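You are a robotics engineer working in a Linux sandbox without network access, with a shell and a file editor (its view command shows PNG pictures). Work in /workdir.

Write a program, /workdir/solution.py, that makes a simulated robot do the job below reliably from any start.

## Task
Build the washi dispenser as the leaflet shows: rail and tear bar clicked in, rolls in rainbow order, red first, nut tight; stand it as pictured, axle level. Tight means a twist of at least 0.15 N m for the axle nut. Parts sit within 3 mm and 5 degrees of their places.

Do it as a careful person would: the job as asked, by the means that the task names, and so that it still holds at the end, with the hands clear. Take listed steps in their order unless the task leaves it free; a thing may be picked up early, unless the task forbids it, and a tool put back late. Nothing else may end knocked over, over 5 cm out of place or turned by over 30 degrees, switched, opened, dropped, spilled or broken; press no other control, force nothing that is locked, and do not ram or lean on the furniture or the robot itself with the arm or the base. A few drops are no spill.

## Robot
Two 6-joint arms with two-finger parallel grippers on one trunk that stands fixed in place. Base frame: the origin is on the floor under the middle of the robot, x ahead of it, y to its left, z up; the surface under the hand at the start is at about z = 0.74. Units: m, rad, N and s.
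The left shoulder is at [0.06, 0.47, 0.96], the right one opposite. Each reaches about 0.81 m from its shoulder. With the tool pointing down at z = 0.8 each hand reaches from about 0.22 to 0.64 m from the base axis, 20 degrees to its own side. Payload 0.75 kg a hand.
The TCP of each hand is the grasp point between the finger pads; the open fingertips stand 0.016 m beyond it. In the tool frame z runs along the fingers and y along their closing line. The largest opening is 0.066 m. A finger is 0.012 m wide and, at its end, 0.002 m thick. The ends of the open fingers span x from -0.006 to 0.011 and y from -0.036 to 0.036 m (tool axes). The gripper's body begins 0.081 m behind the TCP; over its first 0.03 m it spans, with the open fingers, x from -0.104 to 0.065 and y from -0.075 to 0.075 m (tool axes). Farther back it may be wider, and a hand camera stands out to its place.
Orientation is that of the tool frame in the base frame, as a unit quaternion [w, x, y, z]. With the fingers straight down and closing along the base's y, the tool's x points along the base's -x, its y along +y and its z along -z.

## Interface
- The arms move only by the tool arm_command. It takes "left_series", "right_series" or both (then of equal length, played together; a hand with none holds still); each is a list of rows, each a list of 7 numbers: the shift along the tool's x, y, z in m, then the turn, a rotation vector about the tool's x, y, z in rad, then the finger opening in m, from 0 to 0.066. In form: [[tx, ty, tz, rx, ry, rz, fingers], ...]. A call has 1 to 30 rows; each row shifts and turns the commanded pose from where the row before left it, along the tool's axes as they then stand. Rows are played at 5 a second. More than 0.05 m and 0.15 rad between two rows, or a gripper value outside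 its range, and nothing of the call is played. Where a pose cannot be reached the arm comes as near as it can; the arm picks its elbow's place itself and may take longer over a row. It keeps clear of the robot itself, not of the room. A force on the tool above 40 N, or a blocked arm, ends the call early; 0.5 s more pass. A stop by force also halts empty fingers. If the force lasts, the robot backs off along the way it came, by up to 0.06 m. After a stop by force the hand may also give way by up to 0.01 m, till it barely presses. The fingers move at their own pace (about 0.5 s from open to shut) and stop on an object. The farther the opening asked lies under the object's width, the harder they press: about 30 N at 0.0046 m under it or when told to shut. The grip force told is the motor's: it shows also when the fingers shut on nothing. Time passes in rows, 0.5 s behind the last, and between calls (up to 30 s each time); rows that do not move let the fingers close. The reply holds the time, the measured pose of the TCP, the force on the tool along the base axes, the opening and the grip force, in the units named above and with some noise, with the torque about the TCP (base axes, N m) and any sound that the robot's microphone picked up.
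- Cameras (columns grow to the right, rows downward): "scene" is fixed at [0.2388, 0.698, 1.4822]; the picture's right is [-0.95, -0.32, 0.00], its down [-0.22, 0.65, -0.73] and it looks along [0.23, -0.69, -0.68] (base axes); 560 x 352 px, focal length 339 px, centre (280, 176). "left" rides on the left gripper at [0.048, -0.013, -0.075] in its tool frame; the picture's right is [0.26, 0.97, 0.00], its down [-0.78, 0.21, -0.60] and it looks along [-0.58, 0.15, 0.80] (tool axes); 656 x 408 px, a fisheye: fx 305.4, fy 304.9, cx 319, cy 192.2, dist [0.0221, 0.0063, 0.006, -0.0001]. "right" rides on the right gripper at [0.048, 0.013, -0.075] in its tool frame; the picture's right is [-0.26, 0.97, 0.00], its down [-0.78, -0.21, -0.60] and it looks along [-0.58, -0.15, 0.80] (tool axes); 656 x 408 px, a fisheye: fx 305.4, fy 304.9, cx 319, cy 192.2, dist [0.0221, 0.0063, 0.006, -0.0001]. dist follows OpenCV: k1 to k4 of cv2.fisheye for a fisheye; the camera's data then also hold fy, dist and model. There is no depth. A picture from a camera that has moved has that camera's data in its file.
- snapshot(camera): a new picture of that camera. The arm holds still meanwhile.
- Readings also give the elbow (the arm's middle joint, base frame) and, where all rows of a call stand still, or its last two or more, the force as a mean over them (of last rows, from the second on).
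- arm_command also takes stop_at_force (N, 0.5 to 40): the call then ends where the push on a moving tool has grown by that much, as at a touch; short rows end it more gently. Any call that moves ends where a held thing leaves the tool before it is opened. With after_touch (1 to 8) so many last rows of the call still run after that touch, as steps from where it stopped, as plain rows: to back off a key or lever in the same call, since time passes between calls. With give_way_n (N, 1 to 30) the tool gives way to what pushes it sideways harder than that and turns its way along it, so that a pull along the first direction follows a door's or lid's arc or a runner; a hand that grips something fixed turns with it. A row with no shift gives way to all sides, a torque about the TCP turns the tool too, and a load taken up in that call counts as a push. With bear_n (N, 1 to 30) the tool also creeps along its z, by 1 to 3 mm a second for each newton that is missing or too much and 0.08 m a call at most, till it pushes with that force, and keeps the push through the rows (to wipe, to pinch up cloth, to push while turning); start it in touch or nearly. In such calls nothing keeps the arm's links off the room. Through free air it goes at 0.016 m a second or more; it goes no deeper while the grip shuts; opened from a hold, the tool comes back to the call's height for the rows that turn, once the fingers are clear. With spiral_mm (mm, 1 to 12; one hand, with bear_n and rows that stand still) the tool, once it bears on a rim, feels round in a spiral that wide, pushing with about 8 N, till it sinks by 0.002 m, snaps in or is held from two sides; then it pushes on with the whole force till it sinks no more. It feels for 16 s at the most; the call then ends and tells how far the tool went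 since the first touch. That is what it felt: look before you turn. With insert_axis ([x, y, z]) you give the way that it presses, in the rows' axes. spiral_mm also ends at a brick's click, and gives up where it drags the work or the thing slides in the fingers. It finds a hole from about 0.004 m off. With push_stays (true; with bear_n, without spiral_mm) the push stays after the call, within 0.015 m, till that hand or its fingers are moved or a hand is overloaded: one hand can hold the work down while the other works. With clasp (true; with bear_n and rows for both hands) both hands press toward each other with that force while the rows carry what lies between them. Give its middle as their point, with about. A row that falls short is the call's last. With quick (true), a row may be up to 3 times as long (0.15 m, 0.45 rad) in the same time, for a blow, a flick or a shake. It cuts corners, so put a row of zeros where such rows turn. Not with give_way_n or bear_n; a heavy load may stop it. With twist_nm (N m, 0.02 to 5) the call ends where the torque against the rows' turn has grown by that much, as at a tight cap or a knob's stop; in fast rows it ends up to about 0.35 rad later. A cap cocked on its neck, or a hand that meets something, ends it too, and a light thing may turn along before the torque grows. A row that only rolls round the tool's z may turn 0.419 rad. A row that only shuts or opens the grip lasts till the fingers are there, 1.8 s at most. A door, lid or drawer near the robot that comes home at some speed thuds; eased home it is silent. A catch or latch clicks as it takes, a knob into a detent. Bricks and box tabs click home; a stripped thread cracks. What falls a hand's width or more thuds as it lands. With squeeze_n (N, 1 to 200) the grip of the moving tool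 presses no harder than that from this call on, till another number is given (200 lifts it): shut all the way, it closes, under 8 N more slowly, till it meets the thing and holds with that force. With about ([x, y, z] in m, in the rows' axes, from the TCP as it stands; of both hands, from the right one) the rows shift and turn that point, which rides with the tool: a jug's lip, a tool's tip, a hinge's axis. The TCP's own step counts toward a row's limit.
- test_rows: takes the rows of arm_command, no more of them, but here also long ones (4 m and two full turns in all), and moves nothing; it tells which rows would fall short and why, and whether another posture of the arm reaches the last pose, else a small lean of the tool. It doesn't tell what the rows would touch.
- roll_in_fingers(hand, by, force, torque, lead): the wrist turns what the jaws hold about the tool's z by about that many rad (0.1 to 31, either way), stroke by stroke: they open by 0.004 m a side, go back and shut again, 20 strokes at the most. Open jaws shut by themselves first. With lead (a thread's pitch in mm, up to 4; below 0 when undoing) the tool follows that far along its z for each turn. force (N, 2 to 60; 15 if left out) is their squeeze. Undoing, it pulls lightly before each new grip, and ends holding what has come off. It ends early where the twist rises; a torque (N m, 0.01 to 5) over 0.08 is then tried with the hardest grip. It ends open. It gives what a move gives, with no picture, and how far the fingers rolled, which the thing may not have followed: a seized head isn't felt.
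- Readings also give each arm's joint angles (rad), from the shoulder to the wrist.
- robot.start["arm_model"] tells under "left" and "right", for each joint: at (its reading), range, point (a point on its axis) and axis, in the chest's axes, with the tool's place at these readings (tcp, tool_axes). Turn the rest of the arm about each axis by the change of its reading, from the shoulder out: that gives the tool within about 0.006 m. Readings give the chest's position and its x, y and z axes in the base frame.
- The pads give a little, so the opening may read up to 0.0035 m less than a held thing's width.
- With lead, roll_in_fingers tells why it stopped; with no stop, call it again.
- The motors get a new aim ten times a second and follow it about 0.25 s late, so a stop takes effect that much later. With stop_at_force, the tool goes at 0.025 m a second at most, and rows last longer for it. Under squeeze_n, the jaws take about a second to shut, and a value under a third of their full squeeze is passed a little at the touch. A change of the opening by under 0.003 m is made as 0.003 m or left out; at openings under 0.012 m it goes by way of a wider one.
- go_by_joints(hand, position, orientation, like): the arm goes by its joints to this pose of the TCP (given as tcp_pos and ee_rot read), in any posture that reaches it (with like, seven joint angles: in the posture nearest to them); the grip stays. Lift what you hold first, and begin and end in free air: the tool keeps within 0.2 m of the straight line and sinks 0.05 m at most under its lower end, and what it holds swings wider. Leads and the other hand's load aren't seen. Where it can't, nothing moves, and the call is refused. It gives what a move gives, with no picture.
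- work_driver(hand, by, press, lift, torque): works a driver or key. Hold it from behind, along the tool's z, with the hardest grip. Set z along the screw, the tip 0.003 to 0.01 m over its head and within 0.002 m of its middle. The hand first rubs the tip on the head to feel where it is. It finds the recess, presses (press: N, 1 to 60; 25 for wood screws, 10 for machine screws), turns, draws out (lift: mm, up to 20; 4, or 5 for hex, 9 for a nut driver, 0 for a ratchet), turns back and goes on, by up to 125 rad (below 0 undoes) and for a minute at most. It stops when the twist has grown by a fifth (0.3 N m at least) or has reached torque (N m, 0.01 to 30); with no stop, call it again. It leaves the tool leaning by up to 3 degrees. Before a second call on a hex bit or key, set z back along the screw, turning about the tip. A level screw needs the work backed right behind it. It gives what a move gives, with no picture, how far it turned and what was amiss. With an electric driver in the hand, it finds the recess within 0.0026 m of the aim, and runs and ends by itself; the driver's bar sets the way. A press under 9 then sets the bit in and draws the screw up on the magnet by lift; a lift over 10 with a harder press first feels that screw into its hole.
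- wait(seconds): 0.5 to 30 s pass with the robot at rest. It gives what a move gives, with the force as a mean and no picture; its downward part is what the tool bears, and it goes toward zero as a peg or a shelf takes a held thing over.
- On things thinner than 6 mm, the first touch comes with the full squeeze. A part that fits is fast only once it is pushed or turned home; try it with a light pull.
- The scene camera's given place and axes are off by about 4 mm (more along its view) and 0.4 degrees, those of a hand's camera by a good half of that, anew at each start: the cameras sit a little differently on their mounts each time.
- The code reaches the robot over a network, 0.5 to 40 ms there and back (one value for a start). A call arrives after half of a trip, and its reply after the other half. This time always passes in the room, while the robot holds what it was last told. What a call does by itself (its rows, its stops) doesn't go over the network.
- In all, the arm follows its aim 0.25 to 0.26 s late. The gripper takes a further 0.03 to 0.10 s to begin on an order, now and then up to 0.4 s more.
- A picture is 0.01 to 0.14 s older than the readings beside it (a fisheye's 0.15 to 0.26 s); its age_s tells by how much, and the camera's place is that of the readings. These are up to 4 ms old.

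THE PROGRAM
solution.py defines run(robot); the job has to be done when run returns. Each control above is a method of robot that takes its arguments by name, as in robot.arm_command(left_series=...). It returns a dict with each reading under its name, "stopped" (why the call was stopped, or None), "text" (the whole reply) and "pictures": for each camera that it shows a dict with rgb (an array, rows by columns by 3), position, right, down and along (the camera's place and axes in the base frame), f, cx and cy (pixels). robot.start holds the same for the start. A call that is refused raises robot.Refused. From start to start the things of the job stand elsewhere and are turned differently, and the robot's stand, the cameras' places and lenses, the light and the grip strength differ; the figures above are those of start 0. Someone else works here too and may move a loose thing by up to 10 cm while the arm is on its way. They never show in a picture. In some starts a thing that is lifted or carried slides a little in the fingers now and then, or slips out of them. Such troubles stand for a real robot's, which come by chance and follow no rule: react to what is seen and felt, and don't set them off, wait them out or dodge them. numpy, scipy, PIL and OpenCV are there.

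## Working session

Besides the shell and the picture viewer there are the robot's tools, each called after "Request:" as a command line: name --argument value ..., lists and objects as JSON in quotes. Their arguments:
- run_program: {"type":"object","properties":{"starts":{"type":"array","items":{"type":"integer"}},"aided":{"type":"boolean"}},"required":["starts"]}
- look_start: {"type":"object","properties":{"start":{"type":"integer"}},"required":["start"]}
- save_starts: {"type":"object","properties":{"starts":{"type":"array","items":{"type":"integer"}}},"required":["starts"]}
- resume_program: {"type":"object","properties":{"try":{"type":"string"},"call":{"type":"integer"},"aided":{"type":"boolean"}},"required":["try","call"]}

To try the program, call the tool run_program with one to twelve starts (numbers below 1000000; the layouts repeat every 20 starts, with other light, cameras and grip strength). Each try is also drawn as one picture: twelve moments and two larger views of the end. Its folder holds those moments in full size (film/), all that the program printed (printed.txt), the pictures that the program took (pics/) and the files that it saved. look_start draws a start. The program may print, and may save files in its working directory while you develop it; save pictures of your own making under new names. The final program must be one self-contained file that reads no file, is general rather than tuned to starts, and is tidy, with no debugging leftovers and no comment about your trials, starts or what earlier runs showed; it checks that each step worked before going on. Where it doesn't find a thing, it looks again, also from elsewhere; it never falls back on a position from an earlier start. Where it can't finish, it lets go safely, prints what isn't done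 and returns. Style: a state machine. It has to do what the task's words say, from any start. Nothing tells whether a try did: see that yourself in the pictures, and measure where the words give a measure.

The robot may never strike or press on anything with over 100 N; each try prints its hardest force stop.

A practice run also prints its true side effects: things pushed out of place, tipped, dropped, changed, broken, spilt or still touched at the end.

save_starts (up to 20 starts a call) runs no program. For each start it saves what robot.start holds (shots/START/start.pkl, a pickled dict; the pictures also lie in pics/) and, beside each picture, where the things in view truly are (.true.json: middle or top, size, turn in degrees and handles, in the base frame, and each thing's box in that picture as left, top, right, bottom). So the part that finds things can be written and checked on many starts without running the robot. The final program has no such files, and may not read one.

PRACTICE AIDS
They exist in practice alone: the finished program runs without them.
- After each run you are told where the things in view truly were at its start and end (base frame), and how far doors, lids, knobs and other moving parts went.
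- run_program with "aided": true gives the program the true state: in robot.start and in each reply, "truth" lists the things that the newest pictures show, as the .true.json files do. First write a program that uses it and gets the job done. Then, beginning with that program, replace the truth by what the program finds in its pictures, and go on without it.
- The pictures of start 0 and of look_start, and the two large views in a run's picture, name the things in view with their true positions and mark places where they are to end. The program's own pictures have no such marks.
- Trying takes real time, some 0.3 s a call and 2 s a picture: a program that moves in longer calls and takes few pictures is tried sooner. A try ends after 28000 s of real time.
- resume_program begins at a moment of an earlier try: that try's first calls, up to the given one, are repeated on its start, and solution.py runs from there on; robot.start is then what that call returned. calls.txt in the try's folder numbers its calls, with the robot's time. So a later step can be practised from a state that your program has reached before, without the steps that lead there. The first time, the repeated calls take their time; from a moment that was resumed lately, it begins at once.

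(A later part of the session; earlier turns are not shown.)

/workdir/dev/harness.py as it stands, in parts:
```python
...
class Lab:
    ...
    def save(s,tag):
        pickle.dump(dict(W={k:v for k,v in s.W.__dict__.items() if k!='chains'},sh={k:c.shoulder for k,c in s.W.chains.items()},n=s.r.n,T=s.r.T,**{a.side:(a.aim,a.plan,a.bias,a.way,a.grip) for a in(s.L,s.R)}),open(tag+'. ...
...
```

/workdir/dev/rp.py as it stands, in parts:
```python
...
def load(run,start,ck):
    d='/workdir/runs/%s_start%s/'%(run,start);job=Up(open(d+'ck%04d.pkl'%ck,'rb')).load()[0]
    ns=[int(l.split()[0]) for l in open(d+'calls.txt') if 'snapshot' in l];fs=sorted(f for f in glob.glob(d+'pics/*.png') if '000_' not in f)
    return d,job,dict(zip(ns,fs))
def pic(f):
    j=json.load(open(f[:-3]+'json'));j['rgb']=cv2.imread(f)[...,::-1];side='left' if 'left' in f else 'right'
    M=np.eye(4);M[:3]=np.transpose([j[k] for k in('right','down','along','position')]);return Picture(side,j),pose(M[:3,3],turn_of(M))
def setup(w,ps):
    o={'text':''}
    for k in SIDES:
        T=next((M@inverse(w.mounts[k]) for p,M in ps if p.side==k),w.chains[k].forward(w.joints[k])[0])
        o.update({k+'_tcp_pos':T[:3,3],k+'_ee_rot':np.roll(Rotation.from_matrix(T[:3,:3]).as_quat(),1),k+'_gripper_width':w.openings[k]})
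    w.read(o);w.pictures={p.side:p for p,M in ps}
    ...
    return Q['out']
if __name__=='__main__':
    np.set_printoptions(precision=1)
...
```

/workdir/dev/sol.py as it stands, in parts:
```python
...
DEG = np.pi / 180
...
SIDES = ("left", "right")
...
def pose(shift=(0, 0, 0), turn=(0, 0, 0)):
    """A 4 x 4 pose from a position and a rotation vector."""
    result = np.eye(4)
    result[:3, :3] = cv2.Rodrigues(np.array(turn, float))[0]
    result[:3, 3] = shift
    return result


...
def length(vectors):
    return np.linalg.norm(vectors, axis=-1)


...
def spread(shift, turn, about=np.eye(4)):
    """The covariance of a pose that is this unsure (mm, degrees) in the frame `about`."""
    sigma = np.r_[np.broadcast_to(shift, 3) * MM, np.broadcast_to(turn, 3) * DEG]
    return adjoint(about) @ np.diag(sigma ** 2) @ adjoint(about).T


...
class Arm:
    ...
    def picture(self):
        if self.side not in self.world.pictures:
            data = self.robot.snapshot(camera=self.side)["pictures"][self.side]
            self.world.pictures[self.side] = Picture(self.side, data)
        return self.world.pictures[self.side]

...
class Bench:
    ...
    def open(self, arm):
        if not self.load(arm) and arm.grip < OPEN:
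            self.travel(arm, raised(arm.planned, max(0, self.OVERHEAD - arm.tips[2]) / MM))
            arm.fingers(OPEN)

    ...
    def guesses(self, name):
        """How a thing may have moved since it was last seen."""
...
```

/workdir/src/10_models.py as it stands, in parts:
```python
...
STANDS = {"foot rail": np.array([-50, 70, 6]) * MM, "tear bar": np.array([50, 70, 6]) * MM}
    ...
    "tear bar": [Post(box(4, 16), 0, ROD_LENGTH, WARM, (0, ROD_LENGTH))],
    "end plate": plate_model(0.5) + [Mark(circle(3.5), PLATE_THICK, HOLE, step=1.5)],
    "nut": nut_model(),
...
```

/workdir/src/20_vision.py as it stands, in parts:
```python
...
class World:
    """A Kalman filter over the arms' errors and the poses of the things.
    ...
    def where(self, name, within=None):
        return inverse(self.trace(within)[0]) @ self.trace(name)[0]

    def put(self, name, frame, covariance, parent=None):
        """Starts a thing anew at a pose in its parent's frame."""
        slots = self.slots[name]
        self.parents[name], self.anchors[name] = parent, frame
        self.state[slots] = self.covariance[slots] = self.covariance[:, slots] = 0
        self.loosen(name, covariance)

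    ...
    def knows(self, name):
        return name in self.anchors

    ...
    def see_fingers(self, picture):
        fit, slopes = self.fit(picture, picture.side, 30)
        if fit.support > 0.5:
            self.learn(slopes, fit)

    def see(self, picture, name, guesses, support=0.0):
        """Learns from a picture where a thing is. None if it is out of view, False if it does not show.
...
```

```bash
cd /workdir/dev; cat > d6.py <<'E'
from rp import *
import os
np.set_printoptions(precision=1)
S0=World.ARM_SIGMA.copy()
def full(run,st,sig,pin=True):
    World.ARM_SIGMA=S0.copy();d,job,P=load(run,st,0);w=job.world
    for k in SIDES:
        i=w.slots[k][:3];w.covariance[i,i]=(np.array(sig)*DEG)**2
    sur=[];state='';done=set()
    for l in open(d+'log.txt'):
        if l.startswith('STATE'): state=l.split()[2]
        m=re.match(r'  see (\d+) (\w) (.*?) True \S+ g\d+  \[.*\] \[(.*?)\] yaw (\S+) tilt 0 z \[(.*?),',l)
        if not m or state not in('SURVEY','FETCH') or m[3] in(*STANDS,'nut') or (m[3]=='axle' and state!='SURVEY'): continue
        n,name=int(m[1]),m[3];T=pose([*map(float,m[4].split(',')),float(m[6])],float(m[5])*DEG*Z)
        if name in('axle','end plate'): T=T@pose([.016,.003,0])
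        if n not in P or (n,name) in done: continue
        done.add((n,name));pp=pic(P[n])
        if pp[0].side[0]!=m[2]: continue
        setup(w,[pp]);arm=job.left if m[2]=='l' else job.right
        if n<3: w.see_fingers(arm.picture())
        if not w.knows(name) or length(w.where(name)[:3,3]-T[:3,3])>.004: w.put(name,T,spread([.4,.4,.3],[.05,.05,.3]))
        if w.see(arm.picture(),name,job.guesses(name)[:1]): sur.append(Q['l'].surprise**2)
        else: sur.append(np.nan)
    return w,np.array(sur)
if __name__=='__main__':
  R=[]
  for run,sts in (('044',range(20,32)),('035',(1,4,6,7,9,10,12,14,15,17,18,19))):
    for st in sts:
        try: w,s=full(run,st,[2,2.5,3])
        except Exception as e: print(run,st,repr(e)[:80]);continue
        R+=[np.r_[w.state[w.slots[k]][:12]/DEG,k=='left'] for k in SIDES]
        print(st,len(s),np.isnan(s).sum(),'%.2f'%np.nanmean(s),*[w.state[w.slots[k]][[0,1,2,3,4,5,7,8]]/DEG for k in SIDES],flush=True)
  print(np.sqrt(np.diag(w.covariance))[:12]/DEG);np.save('offs.npy',R)
E
time python3 d6.py
```

```text
20 57 0 1.73 [-1.4 -0.4  0.4  3.2 -1.   0.3  0.5 -0.2] [-0.2  0.5 -0.6  0.2  0.9  1.7 -0.4 -0. ]
21 22 0 3.41 [-1.4  1.9 -1.6  4.5  1.9  2.9 -1.6  0.6] [-0.2 -0.8  0.7  1.3 -1.2 -1.3  0.6 -0.1]
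22 43 6 4.53 [-1.2 -2.1  2.1  1.  -4.1 -4.5  2.6 -1.6] [-0.9 -0.4  0.6  2.6 -0.1 -0.8  0.3 -0.6]
23 43 0 2.18 [-0.7  1.3 -1.5  2.7  1.9 -0.7 -1.2  0.3] [ 0.  -0.1  0.1  0.6 -0.4  1.   0.1 -0.3]
24 43 9 6.68 [-2.1 -2.8  3.4  2.8 -5.6 -3.2  2.9 -2.6] [ 0.4 -0.1  0.2 -0.8 -0.3 -2.8  0.2 -0.4]
25 43 0 1.86 [ 0.2  0.3 -0.3  0.   0.5 -2.7 -0.6  0.1] [-1.6 -0.4  0.1  4.1  0.3 -0.1  0.2 -0.1]
26 43 0 3.85 [-0.3  1.6 -1.7  2.2  2.6 -2.6 -1.9  1.3] [ 0.7 -0.   0.1 -0.8 -0.6  2.5 -0.1 -0.3]
27 28 1 4.72 [ 0.   1.6 -1.6  1.4  2.2 -2.4 -1.9  1.2] [ 1.1 -3.   2.7  1.2 -4.5 -2.8  2.4 -0.7]
28 43 0 2.03 [ 0.5  1.1 -1.2 -0.5  1.8 -0.7 -1.2  0.5] [-0.6 -0.9  1.1  2.5 -1.3 -1.7  0.7 -0.9]
29 43 0 3.05 [ 1.   0.2 -0.4 -1.9  1.2 -0.2 -0.5  0.2] [ 1.3 -0.5  0.7 -1.8 -1.7  1.8  0.7 -0.6]
30 43 0 2.40 [-1.   0.9 -1.1  2.8  1.2 -0.2 -1.   0.8] [-0.7 -0.7  0.7  3.1 -0.8 -1.5  0.3 -1.1]
31 43 0 2.82 [-0.7 -0.5  0.7  1.5 -1.3 -0.9  0.5 -0.7] [-2.1  1.4 -1.7  4.   3.6 -1.1 -1.5  0.6]
035 1 AttributeError("'World' object has no attribute 'clicks'")
035 4 AttributeError("'World' object has no attribute 'clicks'")
035 6 AttributeError("'World' object has no attribute 'clicks'")
035 7 AttributeError("'World' object has no attribute 'clicks'")
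035 9 AttributeError("'World' object has no attribute 'clicks'")
035 10 AttributeError("'World' object has no attribute 'clicks'")
035 12 AttributeError("'World' object has no attribute 'clicks'")
035 14 AttributeError("'World' object has no attribute 'clicks'")
035 15 AttributeError("'World' object has no attribute 'clicks'")
035 17 AttributeError("'World' object has no attribute 'clicks'")
035 18 AttributeError("'World' object has no attribute 'clicks'")
035 19 AttributeError("'World' object has no attribute 'clicks'")
[0.  0.2 0.1 0.1 0.1 0.2 0.  0.3 0.5 1.7 1.3 0. ]
real	0m15.900s
user	0m14.378s
sys	0m1.269s
```

```bash
cd /workdir; ls; wc -l src/*.py solution.py; ls dev; ls old; cat dev/opt.py
```

```text
build.py
dev
old
pics
runs
shots
solution.py
src
start0
view
   143 src/00_head.py
   239 src/10_models.py
   334 src/20_vision.py
    42 src/25_search.py
   209 src/30_arm.py
   333 src/40_bench.py
   385 src/50_job.py
  1685 solution.py
  3370 total
a.py
an1.py
an10.py
an2.py
an3.py
an4.py
an5.py
an6.py
an7.py
an8.py
an9.py
base0.py
ckraw.py
d1.py
d2.py
d3.py
d4.py
d5.py
d6.py
dry.py
e1.py
e2.py
e3.py
e4.py
e5.py
ed.py
harness.py
k2.py
kin.py
kq.py
lg.sh
mj.py
mont.py
offs.npy
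opt.py
poses1.pkl
poses13.pkl
poses7.pkl
rp.py
sol.py
st1.py
st2.py
sum.py
t1.py
tab.py
tab2.py
tq.py
tq2.py
trace.py
util.py
vis0.py
harness1.py
src1
src_034
src_035
src_044
MOST=6
def STOP(job):
    w,arm=job.world,job.right
    if job.state is State.HOLD and not G.get('done') and int(G['spy'].start['left_tcp_pos'][0]*1e4)%3==0:
        G['done']=1;log('TEXT provoking')
        for x,y in((-12,-25),(-40,14))*2:
            job.nudged(3);job.look_down(arm,'nut');w.loosen('end plate',spread([0,0,1],[2,2,0]));job.look(arm,'end plate')
            A=w.where('end plate');g=grip_pose(carry(A,[x*MM,y*MM,.009]),yaw_of(A)+np.pi)
            job.travel(arm,raised(g,20));arm.fingers(.003);arm.settle(raised(g,6),within=2);arm.hop(g)
            for f in arm.press(g,(3,8,14,20,26)):
                if w.clicks<2: break
            list(arm.press(g,(5,0)));arm.move(raised(g,30))
            if w.clicks<2: break
        job.nudged(3);w.loosen('end plate',spread([0,0,1],[2,2,0]))
```

```bash
cd /workdir; cat src/00_head.py src/10_models.py
```

```text
"""Builds the washi tape dispenser with two soft arms and their hand cameras.

Models of the parts are fitted to the edges in each picture. One Kalman filter
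turns these fits into the places of the parts, the offsets of the joints and
the seats of the cameras. A state machine goes through the leaflet's steps and
checks each of them before it goes on.
"""
from contextlib import suppress
from dataclasses import dataclass
from enum import Enum
from functools import cache

import cv2
import numpy as np
from scipy.spatial import ConvexHull
from scipy.spatial.transform import Rotation

MM = 0.001
DEG = np.pi / 180
X, Y, Z = np.eye(3)
TABLE = 0.74
MAT = TABLE + 6 * MM
BENCH = ((0.15, 0.72), (-0.56, 0.56))
OPEN = 0.066
SIDES = ("left", "right")


# --------------------------------------------------------------------- poses

def pose(shift=(0, 0, 0), turn=(0, 0, 0)):
    """A 4 x 4 pose from a position and a rotation vector."""
    result = np.eye(4)
    result[:3, :3] = cv2.Rodrigues(np.array(turn, float))[0]
    result[:3, 3] = shift
    return result


def turned(turn, about=(0, 0, 0)):
    """A rotation about a point."""
    return pose(about, turn) @ pose(-np.asarray(about, float))


def inverse(frame):
    result = np.eye(4)
    result[:3, :3] = frame[:3, :3].T
    result[:3, 3] = -frame[:3, :3].T @ frame[:3, 3]
    return result


def carry(frame, points):
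    return np.asarray(points) @ frame[:3, :3].T + frame[:3, 3]


def turn_of(frame):
    return Rotation.from_matrix(frame[:3, :3]).as_rotvec()


def yaw_of(frame):
    return np.arctan2(frame[1, 0], frame[0, 0])


def upright(frame):
    """The base's axes at a frame's origin, as that frame sees them."""
    return pose(turn=-turn_of(frame))


def lean_of(frame):
    return np.arccos(np.clip(frame[2, 2], -1, 1))


def wrap(angle):
    return (angle + np.pi) % (2 * np.pi) - np.pi


def length(vectors):
    return np.linalg.norm(vectors, axis=-1)


def unit(vectors):
    return vectors / (length(vectors)[..., None] + 1e-12)


def heading(angle):
    return np.array([np.cos(angle), np.sin(angle), 0.0])


def adjoint(frame):
    """Takes a small motion (shift, turn) from a frame's axes to its parent's."""
    result = np.zeros((6, 6))
    result[:3, :3] = result[3:, 3:] = frame[:3, :3]
    result[:3, 3:] = np.cross(frame[:3, 3], frame[:3, :3].T).T
    return result


def spread(shift, turn, about=np.eye(4)):
    """The covariance of a pose that is this unsure (mm, degrees) in the frame `about`."""
    sigma = np.r_[np.broadcast_to(shift, 3) * MM, np.broadcast_to(turn, 3) * DEG]
    return adjoint(about) @ np.diag(sigma ** 2) @ adjoint(about).T


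# ---------------------------------------------------------------- kinematics

class Chain:
    """The six joints of an arm, which turn about z, y, y, z, y, z."""

    AXES = (Z, Y, Y, Z, Y, Z)
    UPPER_ARM, FOREARM, HAND = np.array([0.0595, 0, 0.3]), 0.3, 0.2
    LINKS = (0 * Z, UPPER_ARM, FOREARM * Z, 0 * Z, 0 * Z, HAND * Z)
    LOW = np.array([-3.05, -1.81, 0.62, -1.3, -1.83, -3.05])
    HIGH = np.array([3.05, 1.22, 3.10, 1.3, 2.19, 3.05])

    def __init__(self, shoulder):
        self.shoulder = np.array(shoulder)

    def forward(self, joints):
        """The tool's pose, and the motion that each joint gives it."""
        frame, screws = pose(self.shoulder), []
        for angle, axis, link in zip(joints, self.AXES, self.LINKS):
            along = frame[:3, :3] @ axis
            screws.append(np.r_[np.cross(frame[:3, 3], along), along])
            frame = frame @ pose(turn=angle * axis) @ pose(link)
        return frame, np.array(screws).T

    def solve(self, tool, least_bend=0.0):
        """The joints for a pose, elbow up; the tool stays short of one that is too far."""
        wrist = tool[:3, 3] - self.HAND * tool[:3, 2] - self.shoulder
        upper = length(self.UPPER_ARM)
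        crank = np.arctan2(self.UPPER_ARM[0], self.UPPER_ARM[2])
        cosine = (wrist @ wrist - upper ** 2 - self.FOREARM ** 2) / (2 * upper * self.FOREARM)
        bend = np.arccos(np.clip(cosine, -1, np.cos(least_bend)))
        swing = np.arctan2(wrist[1], wrist[0])
        lift = (np.arctan2(length(wrist[:2]), wrist[2]) - crank
                - np.arctan2(self.FOREARM * np.sin(bend), upper + self.FOREARM * np.cos(bend)))
        rest = inverse(pose(turn=swing * Z) @ pose(turn=(lift + bend + crank) * Y)) @ tool
        way = np.copysign(1, rest[0, 2])
        return np.array([swing, lift, bend + crank, np.arctan2(way * rest[1, 2], way * rest[0, 2]),
                         way * lean_of(rest), np.arctan2(way * rest[2, 1], -way * rest[2, 0])])

    def margin(self, joints):
        """How far the joints are from their ends and from a straight wrist."""
        return min(np.min(joints - self.LOW), np.min(self.HIGH - joints), joints[4] - 0.2)


# -------------------------------------------------------------------- models

# How the colour changes from just outside an edge to just inside it.
WHITE = (0.0, 0.0, 1.0)
HOLE = (-0.33, -0.33, -0.33)
TRAY_INSIDE = (-1.0, 0.0, 0.3)
BLACK = (-0.5, -0.5, 0.0)
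WARM = (0.0, 0.0, 0.0)              # wood or brass, before anything less warm

TAPES = {"red": (0.9, -0.55, -0.35), "orange": (0.8, -0.1, -0.7), "yellow": (0.5, 0.4, -0.9),
         "green": (-0.7, 1.0, -0.3), "blue": (-0.8, 0.0, 0.8), "purple": (0.2, -1.0, 0.8)}
RAINBOW = tuple(TAPES)
HUES = np.array([5, 26, 50, 105, 212, 290]) * DEG

# The dispenser's frame: z along the axle, from the outer face of its plate.
PLATE = np.array([(-62, -31), (30, -31), (30, 11), (14, 25), (-30, 25), (-62, 17)]) * MM
PLATE_THICK = 9 * MM
RAIL_AT = np.array([-37.95, -19.45, 0]) * MM
BAR_AT = np.array([-51.95, 3, 0]) * MM
SOCKET_FLOOR, AXLE_TOP, STUD_TOP = 2 * MM, 101 * MM, 121 * MM
ROD_LENGTH, ROLL_WIDTH, NUT_HEIGHT = 108 * MM, 15 * MM, 11 * MM
LAID = turned(np.pi / 2 * X, PLATE[0, 1] * Y)       # tipped over the plate's straight edge
TRAYS = ("tape tray", "parts tray")
TRAY_SIZE = np.array([260, 280]) * MM
STANDS = {"foot rail": np.array([-50, 70, 6]) * MM, "tear bar": np.array([50, 70, 6]) * MM}

# The middle between the finger tips, in the tool's frame.
TIPS = np.array([4.2, -0.7, 16]) * MM


def circle(radius, centre=(0, 0, 0), corners=48):
    angles = np.arange(corners) * 2 * np.pi / corners
    return radius * MM * np.c_[np.cos(angles), np.sin(angles)] + np.asarray(centre)[:2]


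def box(width, depth, centre=(0, 0, 0)):
    signs = np.array([(-1, -1), (1, -1), (1, 1), (-1, 1)])
    return signs * [width * MM / 2, depth * MM / 2] + np.asarray(centre)[:2]


def edge_rows(points, along, outward, colour):
    """Edge samples, a row each: point, direction, way out of the thing, colour step."""
    return np.hstack([np.broadcast_to(part, np.shape(points)) for part in (points, along, outward, colour)])


class Mark:
    """A convex outline drawn on a face that looks along z."""

    planes = None

    def __init__(self, outline, height, colour, step=2.5):
        self.top, self.colour, self.step = height, colour, step * MM
        self.corners = np.c_[outline, np.zeros(len(outline))]
        sides = np.roll(self.corners, -1, axis=0) - self.corners
        self.along = unit(sides)
        self.outward = np.cross(self.along, Z)
        if len(outline) > 8:
            count = int(np.clip(length(sides).sum() / self.step, 12, len(outline)))
            samples = [(i * len(outline) // count, 0.5) for i in range(count)]
        else:
            samples = []
            for i, size in enumerate(length(sides)):
                inset = min(3 * MM / size, 0.35)
                shares = np.linspace(inset, 1 - inset, max(2, int(size / self.step)))
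                samples += [(i, share) for share in shares]
        self.side, share = map(np.array, zip(*samples))
        self.points = self.corners[self.side] + share[:, None] * sides[self.side]

    def ring(self, height):
        return edge_rows(self.points + height * Z, self.along[self.side], self.outward[self.side], self.colour)

    def edges(self, eye):
        rows = self.ring(self.top)
        return rows[unit(eye - rows[:, :3])[:, 2] > 0.2]


class Slab(Mark):
    """A prism that hides what is behind it and shows the outline of its top."""

    def __init__(self, outline, bottom, top, colour, step=2.5):
        super().__init__(outline, top, colour, step)
        self.bottom = bottom
        walls = np.c_[self.outward, -np.sum(self.outward * self.corners, axis=1) - 1.5 * MM]
        self.planes = np.vstack([walls[::max(1, len(walls) // 12)], [0, 0, 1, -top], [0, 0, -1, bottom]])


class Post(Slab):
    """A prism that shows its silhouette; `ends` are the heights at which that closes."""

    def __init__(self, outline, bottom, top, colour, ends=(None, None), step=1.5):
        super().__init__(outline, bottom, top, colour, step)
        self.ends = ends

    def edges(self, eye):
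        rows = [np.zeros((0, 12))]
        if self.colour is None:
            return rows[0]
        facing = np.sum((eye - self.corners) * self.outward, axis=1) > 0
        heights = np.arange(self.bottom + 3 * MM, self.top - 2 * MM, 3 * MM)
        for i in np.flatnonzero(facing != np.roll(facing, 1)):
            rows.append(edge_rows(self.corners[i] + heights[:, None] * Z, Z,
                                  self.outward[i] + self.outward[i - 1], self.colour))
        for height, end_seen in zip(self.ends, (eye[2] < self.bottom, eye[2] > self.top)):
            if height is not None:
                rows.append(self.ring(height)[facing[self.side] != end_seen])
        return np.vstack(rows)


class Lid(Mark):
    """The outline of a top, but only where no side face lies behind it in the picture."""

    def edges(self, eye):
        rows = super().edges(eye)
        return rows[np.sum(unit(eye - rows[:, :3]) * rows[:, 6:9], axis=1) < 0.03]


class Hull:
    """A convex lump that only hides things."""

    def __init__(self, points, margin=1.5):
        self.planes = ConvexHull(points).equations - [0, 0, 0, margin * MM]

    def edges(self, eye):
        return np.zeros((0, 12))


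class Finger(Hull):
    """A finger on the tool's +y or -y side, with the edges that its own camera sees."""

    def __init__(self, sign, opening):
        self.sign = sign
        tip = [(-0.72, 0, 16), (9.2, 0, 16), (9.18, 1.92, 16), (-0.72, 1.92, 16)]
        root = [(-21.37, 5.83, -40), (20.5, 5.83, -40), (20.31, 26.38, -40), (-21, 26, -40)]
        self.corners = self.place(tip + root, sign, opening)
        super().__init__(self.corners)
        self.planes[self.planes[:, 1] * sign < -0.9, 3] += 1.5 * MM

    @staticmethod
    def place(points, sign, opening):
        return (np.array(points) * MM + opening / 2 * Y) * [1, sign, 1] + TIPS[1] * Y

    def edges(self, eye):
        lines = [(0, 4, np.linspace(0.08, 0.92, 14), -X - self.sign * Y), (0, 1, np.linspace(0.25, 0.75, 5), Z)]
        if eye[1] * self.sign > 0:
            lines.append((2, 6, np.linspace(0.05, 0.7, 14), X + self.sign * Y))
        rows = []
        for first, last, shares, outward in lines:
            line = self.corners[last] - self.corners[first]
            rows.append(edge_rows(self.corners[first] + shares[:, None] * line, unit(line), outward, BLACK))
        return np.vstack(rows)


def gripper_model(opening):
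    knuckle = [(x, y, z) for y in (6, 30) for x, z in ((-22, -38), (21, -38), (31, -50), (-32, -80), (29, -80))]
    return ([Finger(sign, opening) for sign in (-1, 1)]
            + [Hull(Finger.place(knuckle, sign, opening)) for sign in (-1, 1)])


def plate_model(play, bottom=0.0):
    top = bottom + PLATE_THICK
    return [Slab(PLATE, bottom, top, WHITE, step=3), Mark(circle(6 + play, RAIL_AT), top, HOLE, step=2),
            Mark(box(4 + 2 * play, 16 + 2 * play, BAR_AT), top, HOLE, step=2)]


def nut_model(bottom=0.0):
    ends = bottom, bottom + NUT_HEIGHT
    return [Post(circle(11.7), *ends, WARM, ends, 2), Mark(circle(3), ends[1], HOLE, step=1)]


def roll_model(colour):
    return [Post(circle(22), 0, ROLL_WIDTH, None), Lid(circle(22), ROLL_WIDTH, colour),
            Mark(circle(16.5), ROLL_WIDTH, 0.1 - np.array(colour))]


def dispenser_model():
    heights = PLATE_THICK + ROLL_WIDTH * np.arange(7)
    return [Post(PLATE, 0, PLATE_THICK, None), *plate_model(0.5, AXLE_TOP), *nut_model(AXLE_TOP + PLATE_THICK),
            Post(circle(6, RAIL_AT), PLATE_THICK, AXLE_TOP, None), Post(box(4, 16, BAR_AT), PLATE_THICK, AXLE_TOP, WARM),
            *(Post(circle(22), *ends, colour) for *ends, colour in zip(heights, heights[1:], TAPES.values()))]


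def tray_model():
    width, depth = TRAY_SIZE / MM
    walls = [outline for sign in (-1, 1) for outline in (box(5, depth, sign * (width - 5) / 2 * MM * X),
                                                         box(width, 5, sign * (depth - 5) / 2 * MM * Y))]
    return ([Mark(box(width - 10, depth - 10), 11 * MM, TRAY_INSIDE, step=7)]
            + [Post(outline, 0, 11 * MM, None) for outline in walls])


MODELS = {
    "tape tray": tray_model(),
    "parts tray": tray_model() + [Post(box(36, 36, STANDS["foot rail"]), 6 * MM, 31 * MM, None),
                                  Post(box(30, 36, STANDS["tear bar"]), 6 * MM, 31 * MM, None)],
    "axle": plate_model(0.25) + [Post(circle(14), PLATE_THICK, AXLE_TOP, WARM, (PLATE_THICK, 99.5 * MM), 3),
                                 Post(circle(3), AXLE_TOP, STUD_TOP, None)],
    "foot rail": [Post(circle(6), 0, ROD_LENGTH, WARM, (0.5 * MM, ROD_LENGTH - 0.5 * MM))],
    "tear bar": [Post(box(4, 16), 0, ROD_LENGTH, WARM, (0, ROD_LENGTH))],
    "end plate": plate_model(0.5) + [Mark(circle(3.5), PLATE_THICK, HOLE, step=1.5)],
    "nut": nut_model(),
    **{name: roll_model(colour) for name, colour in TAPES.items()},
    "dispenser": dispenser_model(),
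}

# The share of its outline that a thing must show. Wood and brass lose much of theirs before wood.
SUPPORT = {**dict.fromkeys(MODELS, 0.45), **dict.fromkeys(RAINBOW, 0.55), "foot rail": 0.35, "nut": 0.4}


@dataclass(frozen=True)
class Part:
    """How a part is handled; lengths in mm, angles in degrees."""

    side: str               # the hand that takes it
    grip: tuple             # where the finger tips go, in the part's frame
    width: float            # what the fingers read when they hold it
    opening: float
    seat: tuple = (0, 0, 0)  # where it is let go, in the dispenser's frame
    mouth: float = 0        # the height at which it starts to go on or in
    facing: float = 0       # the way the hand faces then
    period: float = 0       # the turn after which it looks the same; 0 for a round one
    squeeze: float = 200
    lift: float = 35        # how far it is lifted off its place
    flat: bool = False      # the fingers need its two flat sides


# Other ways than upright in which a thing may lie, and the turn after which it then looks the same.
RESTS = {"dispenser": [(LAID, 360)]}

PARTS = {
    "axle": Part("right", (0, 0, 88), 27.4, 50, period=360, lift=18),
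    "foot rail": Part("right", (0, 0, 76), 10.8, 24, (*RAIL_AT[:2] / MM, 3), 9, 70, lift=50),
    "tear bar": Part("right", (0, 0, 84), 3.2, 16, (*BAR_AT[:2] / MM, 3), 9, 90, 180, lift=50, flat=True),
    **{name: Part("left", (0, 0, 3.5), 43, 56, (0, 0, 9 + 15 * i), 101, 15, squeeze=12)
       for i, name in enumerate(RAINBOW)},
    "end plate": Part("right", (-18, -3, -8), 55, 66, (0, 0, 101), 121, 180, 360, flat=True),
    "nut": Part("right", (0, 0, 2), 22.7, 34, (0, 0, 116), 121, 140),
    "dispenser": Part("right", (-16, -3, 96), 55, 66, facing=180, period=360, lift=18, flat=True),
}
```

```bash
cd /workdir; cat src/20_vision.py
```

```text
# -------------------------------------------------------------------- vision

class Picture:
    """A picture of a hand's fisheye camera."""

    def __init__(self, side, data):
        self.side = side
        self.image = cv2.GaussianBlur(np.asarray(data["rgb"], np.float32), (0, 0), 0.7)
        self.focal = np.array([data["f"], data["fy"]])
        self.centre = np.array([data["cx"], data["cy"]])
        self.lens = np.r_[np.asarray(data["dist"])[::-1], 1.0]
        self.size = np.array(self.image.shape[1::-1])

    def project(self, points):
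        """The pixels of points that are given in the camera's frame."""
        radius = length(points[..., :2]) + 1e-12
        angle = np.arctan2(radius, points[..., 2])
        scale = angle * np.polyval(self.lens, angle ** 2) / radius
        return points[..., :2] * scale[..., None] * self.focal + self.centre

    def shows(self, pixels):
        return (np.all((pixels > 4) & (pixels < self.size - 5), axis=-1)
                & (length((pixels - self.centre) / self.focal) < 1.02))

    def colours(self, pixels):
        return cv2.remap(self.image, pixels.astype(np.float32), None, cv2.INTER_LINEAR,
                         borderMode=cv2.BORDER_REPLICATE)

    def steps(self, pixels, normals, colours, reach):
        """The three best colour steps across each edge sample: offset, height and brighter side."""
        offsets = np.arange(-reach - 3, reach + 3.1, 0.5)
        line = pixels[:, None] + offsets[:, None] * normals[:, None]
        sideways = (normals[:, ::-1] * [1, -1])[:, None]
        profile = sum(self.colours(line + k * sideways) for k in (-1, 0, 1)) / 3
        change = profile[:, 3:-7] - profile[:, 7:-3]
        height = np.einsum("ijk,ik->ij", change, colours)
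        warmer = warmth(profile[:, :-10]) - warmth(profile[:, 10:])
        warm = ~colours.any(axis=1)
        height[warm] = 0.7 * length(change[warm])
        before, here, after = height[:, :-2], height[:, 1:-1], height[:, 2:]
        peaks = here * ((here >= before) & (here > after) & (here > 4))
        peaks[warm] *= np.clip(warmer[warm, 1:-1] / 0.1 - 0.3, 0, 1)
        best = np.arange(len(pixels))[:, None], np.argsort(-peaks, axis=1)[:, :3]
        bend = np.minimum(before[best] - 2 * here[best] + after[best], -1e-6)
        place = offsets[6:-6][best[1]] + np.clip(0.25 * (before[best] - after[best]) / bend, -0.5, 0.5)
        return place, peaks[best], np.tanh(change[:, 1:-1].mean(axis=2)[best] / 20)


def warmth(colours):
    return np.log((colours[..., 0] + 15) / (colours[..., 2] + 15))


def hidden(points, planes):
    """Which points have a convex solid between them and the origin."""
    at_point = points @ planes[:, :3].T + planes[:, 3]
    at_eye = planes[:, 3]
    crossing = at_point / (at_point - at_eye + 1e-12)
    enter = np.max(np.where(at_point > 0, crossing, 0.004), axis=1)
    leave = np.min(np.where(at_eye > 0, crossing, 1.0), axis=1)
    return (enter < leave) & ~np.any((at_point > 0) & (at_eye > 0), axis=1)


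class Fit:
    """Fits a model to the edges of a picture, starting from an unsure pose in the camera's frame.

    Afterwards `change` and `covariance` tell the pose, `count` how many edge samples were in
    view, `support` what share of them was found, and `ends` the same of those that tell its z.
    """

    BLOOM = 0.25    # px by which bright things may look larger than they are

    def __init__(self, picture, model, start, covariance, solids, reach):
        self.picture, self.model, self.start, self.solids = picture, model, start, solids
        self.prior = covariance + 1e-12 * np.eye(6)
        self.change, self.covariance, self.support, self.ends = np.zeros(6), self.prior, 0.0, 0.0
        self.sample()
        if self.count < 10:
            return
        unsure = np.sqrt(np.max(np.sum(self.slopes @ self.prior * self.slopes, axis=1)))
        reach = int(np.clip(3 * unsure + 1, 3, reach))
        while reach > 3 and self.count >= 10:
            self.guess(reach)
            reach //= 3
        for width in (1.5, 1.0, 0.6):
            self.sample()
            if self.count >= 10:
                self.refine(width)
        if self.count < 10:
            self.support = 0.0

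    @property
    def surprise(self):
        return np.sqrt(self.change @ np.linalg.solve(self.prior, self.change))

    def sample(self):
        """Projects the edges in view and works out how the pose moves them."""
        frame = self.start @ pose(self.change[:3], self.change[3:])
        eye = inverse(frame)[:3, 3]
        parts = [part.edges(eye) for part in self.model]
        owner = np.repeat(np.arange(len(parts)), [len(rows) for rows in parts])
        rows = np.vstack(parts)
        points = carry(frame, rows[:, :3])
        seen = self.picture.shows(self.picture.project(points))
        for planes in self.solids:
            seen[seen] = ~hidden(points[seen], planes)
        for i, part in enumerate(self.model):
            if part.planes is not None:
                seen[seen] = ~hidden(points[seen], part.planes @ inverse(frame)) | (owner[seen] == i)
        rows, points = rows[seen], points[seen]
        self.count, self.colours = len(rows), rows[:, 9:]
        self.pixels = self.picture.project(points)
        lens = np.stack([self.picture.project(points + 1e-5 * axis) - self.pixels
                         for axis in frame[:3, :3].T], axis=2) / 1e-5
        normals = unit(np.einsum("ijk,ik->ij", lens, rows[:, 3:6]))[:, ::-1] * [1, -1]
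        slopes = np.einsum("ij,ijk->ik", normals, lens)
        sign = np.sign(np.sum(slopes * rows[:, 6:9], axis=1))[:, None]
        self.normals = normals * sign
        self.slopes = np.c_[slopes, np.cross(rows[:, :3], slopes)] * sign

    def guess(self, reach, trials=300):
        """Tries random sets of matches that agree with each other, and keeps the best pose."""
        place, height, _ = self.picture.steps(self.pixels, self.normals, self.colours, reach)
        place = place + (self.slopes @ self.change)[:, None]
        worth = height / (height + 15)
        if not worth.any():
            return
        chance, every = np.random.default_rng(0), np.arange(trials)
        change, covariance = np.zeros((trials, 6)), np.tile(self.prior, (trials, 1, 1))
        for _ in range(14):
            i = chance.choice(self.count, trials, p=worth[:, 0].astype(float) / worth[:, 0].sum(dtype=float))
            gain = np.einsum("tij,tj->ti", covariance, self.slopes[i])
            variance = np.sum(gain * self.slopes[i], axis=1) + 0.4
            miss = place[i] - np.sum(self.slopes[i] * change, axis=1)[:, None]
            odds = worth[i] * (miss ** 2 < 9 * variance[:, None]) * chance.uniform(0.3, 1, (trials, 3))
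            weight = odds.any(axis=1) / variance
            change += gain * (weight * miss[every, odds.argmax(axis=1)])[:, None]
            covariance -= np.einsum("ti,tj,t->tij", gain, gain, weight)
        change[0] = self.change
        miss = place - (change @ self.slopes.T)[:, :, None]
        score = np.max(worth / (1 + miss ** 2), axis=2).sum(axis=1)
        score -= 0.2 * np.sum(change * np.linalg.solve(self.prior, change.T).T, axis=1)
        self.change = change[score.argmax()]
        self.sample()

    def refine(self, width):
        """Robust least squares on the nearest colour steps."""
        place, height, brighter = self.picture.steps(self.pixels, self.normals, self.colours, 3)
        best = np.arange(self.count), np.argmax(np.sqrt(height) / (1 + (place / 2 / width) ** 2), axis=1)
        place, height = place[best] + self.slopes @ self.change, height[best]
        slopes = np.c_[self.slopes, brighter[best]]
        prior = np.zeros((7, 7))
        prior[:6, :6], prior[6, 6] = np.linalg.inv(self.prior), self.BLOOM ** -2
        trust = height ** 2 / (0.5 * height ** 2 + 40)
        state = np.r_[self.change, 0]
        for _ in range(4):
            weight = trust / (1 + ((place - slopes @ state) / width) ** 2 / 2) ** 2
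            covariance = np.linalg.inv(prior + slopes.T @ (slopes * weight[:, None]))
            state = covariance @ slopes.T @ (weight * place)
        self.found = (np.abs(place - slopes @ state) < 1.0) & (height > 4)
        self.change, self.covariance = state[:6], covariance[:6, :6]
        ends = np.abs(self.slopes[:, 2]) > 0.1 * length(self.slopes[:, :3])
        self.support, self.ends = self.found.sum() / (self.count + 4), self.found[ends].sum() / (ends.sum() + 3)


class World:
    """A Kalman filter over the arms' errors and the poses of the things.

    The state of an arm: joint offsets, sag, the seat of its camera, and the play of its hand,
    which is new after each move. A thing stands in the room or rides on a hand or another thing.
    """

    OFFSET, SAG, SEAT, PLAY = (np.arange(6) + 6 * i for i in range(4))
    ARM_SIGMA = np.r_[np.array([1, 0.7, 0.8, 3, 3, 3]) * DEG, 0, 0.015, 0.015, 0.03, 0.03, 0,
                      [2.5 * MM] * 3, [0.25 * DEG] * 3, [0.5 * MM] * 3, [0.15 * DEG] * 3]

    def __init__(self, start):
        self.slots = {name: np.arange(24) + 24 * i for i, name in enumerate(SIDES)}
        self.slots.update({name: np.arange(6) + 48 + 6 * i for i, name in enumerate(MODELS)})
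        self.state = np.zeros(48 + 6 * len(MODELS))
        self.covariance = np.diag(np.r_[self.ARM_SIGMA, self.ARM_SIGMA, np.zeros(6 * len(MODELS))] ** 2)
        self.parents, self.anchors, self.models = {}, {}, dict(MODELS)
        self.chains, self.mounts, self.joints, self.openings = {}, {}, {}, {}
        self.clicks = 0
        for side in SIDES:
            self.chains[side] = Chain(np.add(start["chest position"], start["arm_model"][side]["point"][1]))
            camera, mount = start["pictures"][side], np.eye(4)
            mount[:3] = np.transpose([camera[key] for key in ("right", "down", "along", "position")])
            mount = inverse(self.tool_reading(start, side)) @ mount
            self.mounts[side] = pose(mount[:3, 3], turn_of(mount))
            self.joints[side] = np.zeros(6)
        self.read(start)

    @staticmethod
    def tool_reading(reply, side):
        quaternion = np.roll(reply[side + "_ee_rot"], -1)
        return pose(reply[side + "_tcp_pos"], Rotation.from_quat(quaternion).as_rotvec())

    def read(self, reply):
        """Takes in the motors' readings, and counts the fits that are heard to snap in and to pop out."""
        self.pictures = {}
        self.clicks += ("snap" in reply["text"]) - ("pop" in reply["text"])
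        for side in SIDES:
            joints = self.chains[side].solve(self.tool_reading(reply, side))
            kept = np.exp(-0.3 - length(joints - self.joints[side]) / 0.5)
            play = self.slots[side][self.PLAY]
            self.state[play] *= kept
            self.covariance[play] *= kept
            self.covariance[:, play] *= kept
            self.covariance[play, play] += (1 - kept ** 2) * self.ARM_SIGMA[self.PLAY] ** 2
            self.joints[side], self.openings[side] = joints, reply[side + "_gripper_width"]
            self.models[side] = gripper_model(self.openings[side])

    def hand(self, side, joints):
        """The true pose of a tool at these readings, its joints' motions, and the levers of its weight."""
        own, chain = self.state[self.slots[side]], self.chains[side]
        tool, screws = chain.forward(joints)
        levers = -(screws[:3].T + np.cross(screws[3:].T, carry(tool, -0.11 * Z)))[:, 2]
        tool, screws = chain.forward(joints + own[self.OFFSET] + own[self.SAG] * levers)
        return tool @ pose(*own[self.PLAY].reshape(2, 3)), screws, levers

    def joints_for(self, side, tool):
        """The readings at which a tool truly has this pose."""
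        chain = self.chains[side]
        joints = wanted = chain.solve(tool, least_bend=0.42)
        for _ in range(3):
            joints = wrap(joints + wanted - chain.solve(self.hand(side, joints)[0]))
        return joints

    def trace(self, name):
        """The pose of a hand or a thing, and how it moves with the filter's state."""
        slopes = np.zeros((6, len(self.state)))
        if name is None:
            return np.eye(4), slopes
        slots = self.slots[name]
        if name in SIDES:
            frame, screws, levers = self.hand(name, self.joints[name])
            slopes[:, slots[self.OFFSET]], slopes[:, slots[self.SAG]] = screws, screws * levers
            slopes[:, slots[self.PLAY]] = adjoint(frame)
            return frame, slopes
        return self.trace_on(self.parents[name], self.anchors[name], slots)

    def trace_on(self, parent, anchor, slots):
        frame, slopes = self.trace(parent)
        frame = frame @ anchor @ pose(*self.state[slots].reshape(2, 3))
        slopes[:, slots] = adjoint(frame)
        return frame, slopes

    def camera(self, side):
        return self.trace_on(side, self.mounts[side], self.slots[side][self.SEAT])

    def where(self, name, within=None):
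        return inverse(self.trace(within)[0]) @ self.trace(name)[0]

    def put(self, name, frame, covariance, parent=None):
        """Starts a thing anew at a pose in its parent's frame."""
        slots = self.slots[name]
        self.parents[name], self.anchors[name] = parent, frame
        self.state[slots] = self.covariance[slots] = self.covariance[:, slots] = 0
        self.loosen(name, covariance)

    def loosen(self, name, covariance):
        self.covariance[np.ix_(self.slots[name], self.slots[name])] += covariance

    def forget(self, name):
        self.anchors.pop(name, None)

    def knows(self, name):
        return name in self.anchors

    def solids(self, frame, but):
        """The solid parts of all hands and things but some, as planes in a frame."""
        result = []
        for name in (*SIDES, *self.anchors):
            if name not in but:
                back = inverse(self.where(name)) @ frame
                result += [part.planes @ back for part in self.models[name] if part.planes is not None]
        return result

    def fit(self, picture, name, reach):
        """Fits a thing to a picture without believing the result yet."""
        (camera, camera_slopes), (frame, slopes) = self.camera(picture.side), self.trace(name)
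        slopes = adjoint(inverse(frame)) @ (slopes - camera_slopes)
        fit = Fit(picture, self.models[name], inverse(camera) @ frame, slopes @ self.covariance @ slopes.T,
                  self.solids(camera, but=[name]), reach)
        return fit, slopes

    def see_fingers(self, picture):
        fit, slopes = self.fit(picture, picture.side, 30)
        if fit.support > 0.5:
            self.learn(slopes, fit)

    def see(self, picture, name, guesses, support=0.0):
        """Learns from a picture where a thing is. None if it is out of view, False if it does not show.

        Each guess is a pose in the parent's frame and a further doubt. The first is the likeliest:
        another one has to fit clearly better.
        """
        before = chosen = self.anchors[name], self.covariance
        best, most, in_view = None, 0.0, False
        for rank, (anchor, doubt) in enumerate(guesses):
            self.anchors[name], self.covariance = anchor, before[1].copy()
            self.loosen(name, doubt)
            fit, slopes = self.fit(picture, name, 16 if rank else 60)
            in_view |= rank == 0 and fit.count >= 30
            worth = fit.support + 0.4 * fit.ends - 0.14 * (rank > 0)
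            shows = fit.support > max(support, SUPPORT[name] + 0.1 * (rank > 0))
            if worth > most and fit.count >= 16 and fit.surprise < 6 and (shows or not rank):
                most = worth
                if shows:
                    best, chosen = (slopes, fit), (anchor, self.covariance)
        self.anchors[name], self.covariance = chosen
        if best:
            self.learn(*best)
            return True
        return False if in_view else None

    def learn(self, slopes, fit):
        """Passes on to the whole state what a fit has told about one pose."""
        gain = np.linalg.solve(fit.prior, slopes @ self.covariance).T
        self.state += gain @ fit.change
        self.covariance -= gain @ (fit.prior - fit.covariance) @ gain.T
        self.covariance = (self.covariance + self.covariance.T) / 2
        for thing in self.anchors:
            self.anchors[thing] = self.anchors[thing] @ pose(*self.state[self.slots[thing]].reshape(2, 3))
            self.state[self.slots[thing]] = 0

    def gap(self, tray, points):
        """How far points are outside a tray, seen from above."""
        return np.max(np.abs(carry(inverse(self.where(tray)), points)[..., :2]) - TRAY_SIZE / 2, axis=-1)

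    def floor(self, point):
        return MAT if any(self.knows(tray) and self.gap(tray, point) < 0 for tray in TRAYS) else TABLE
```

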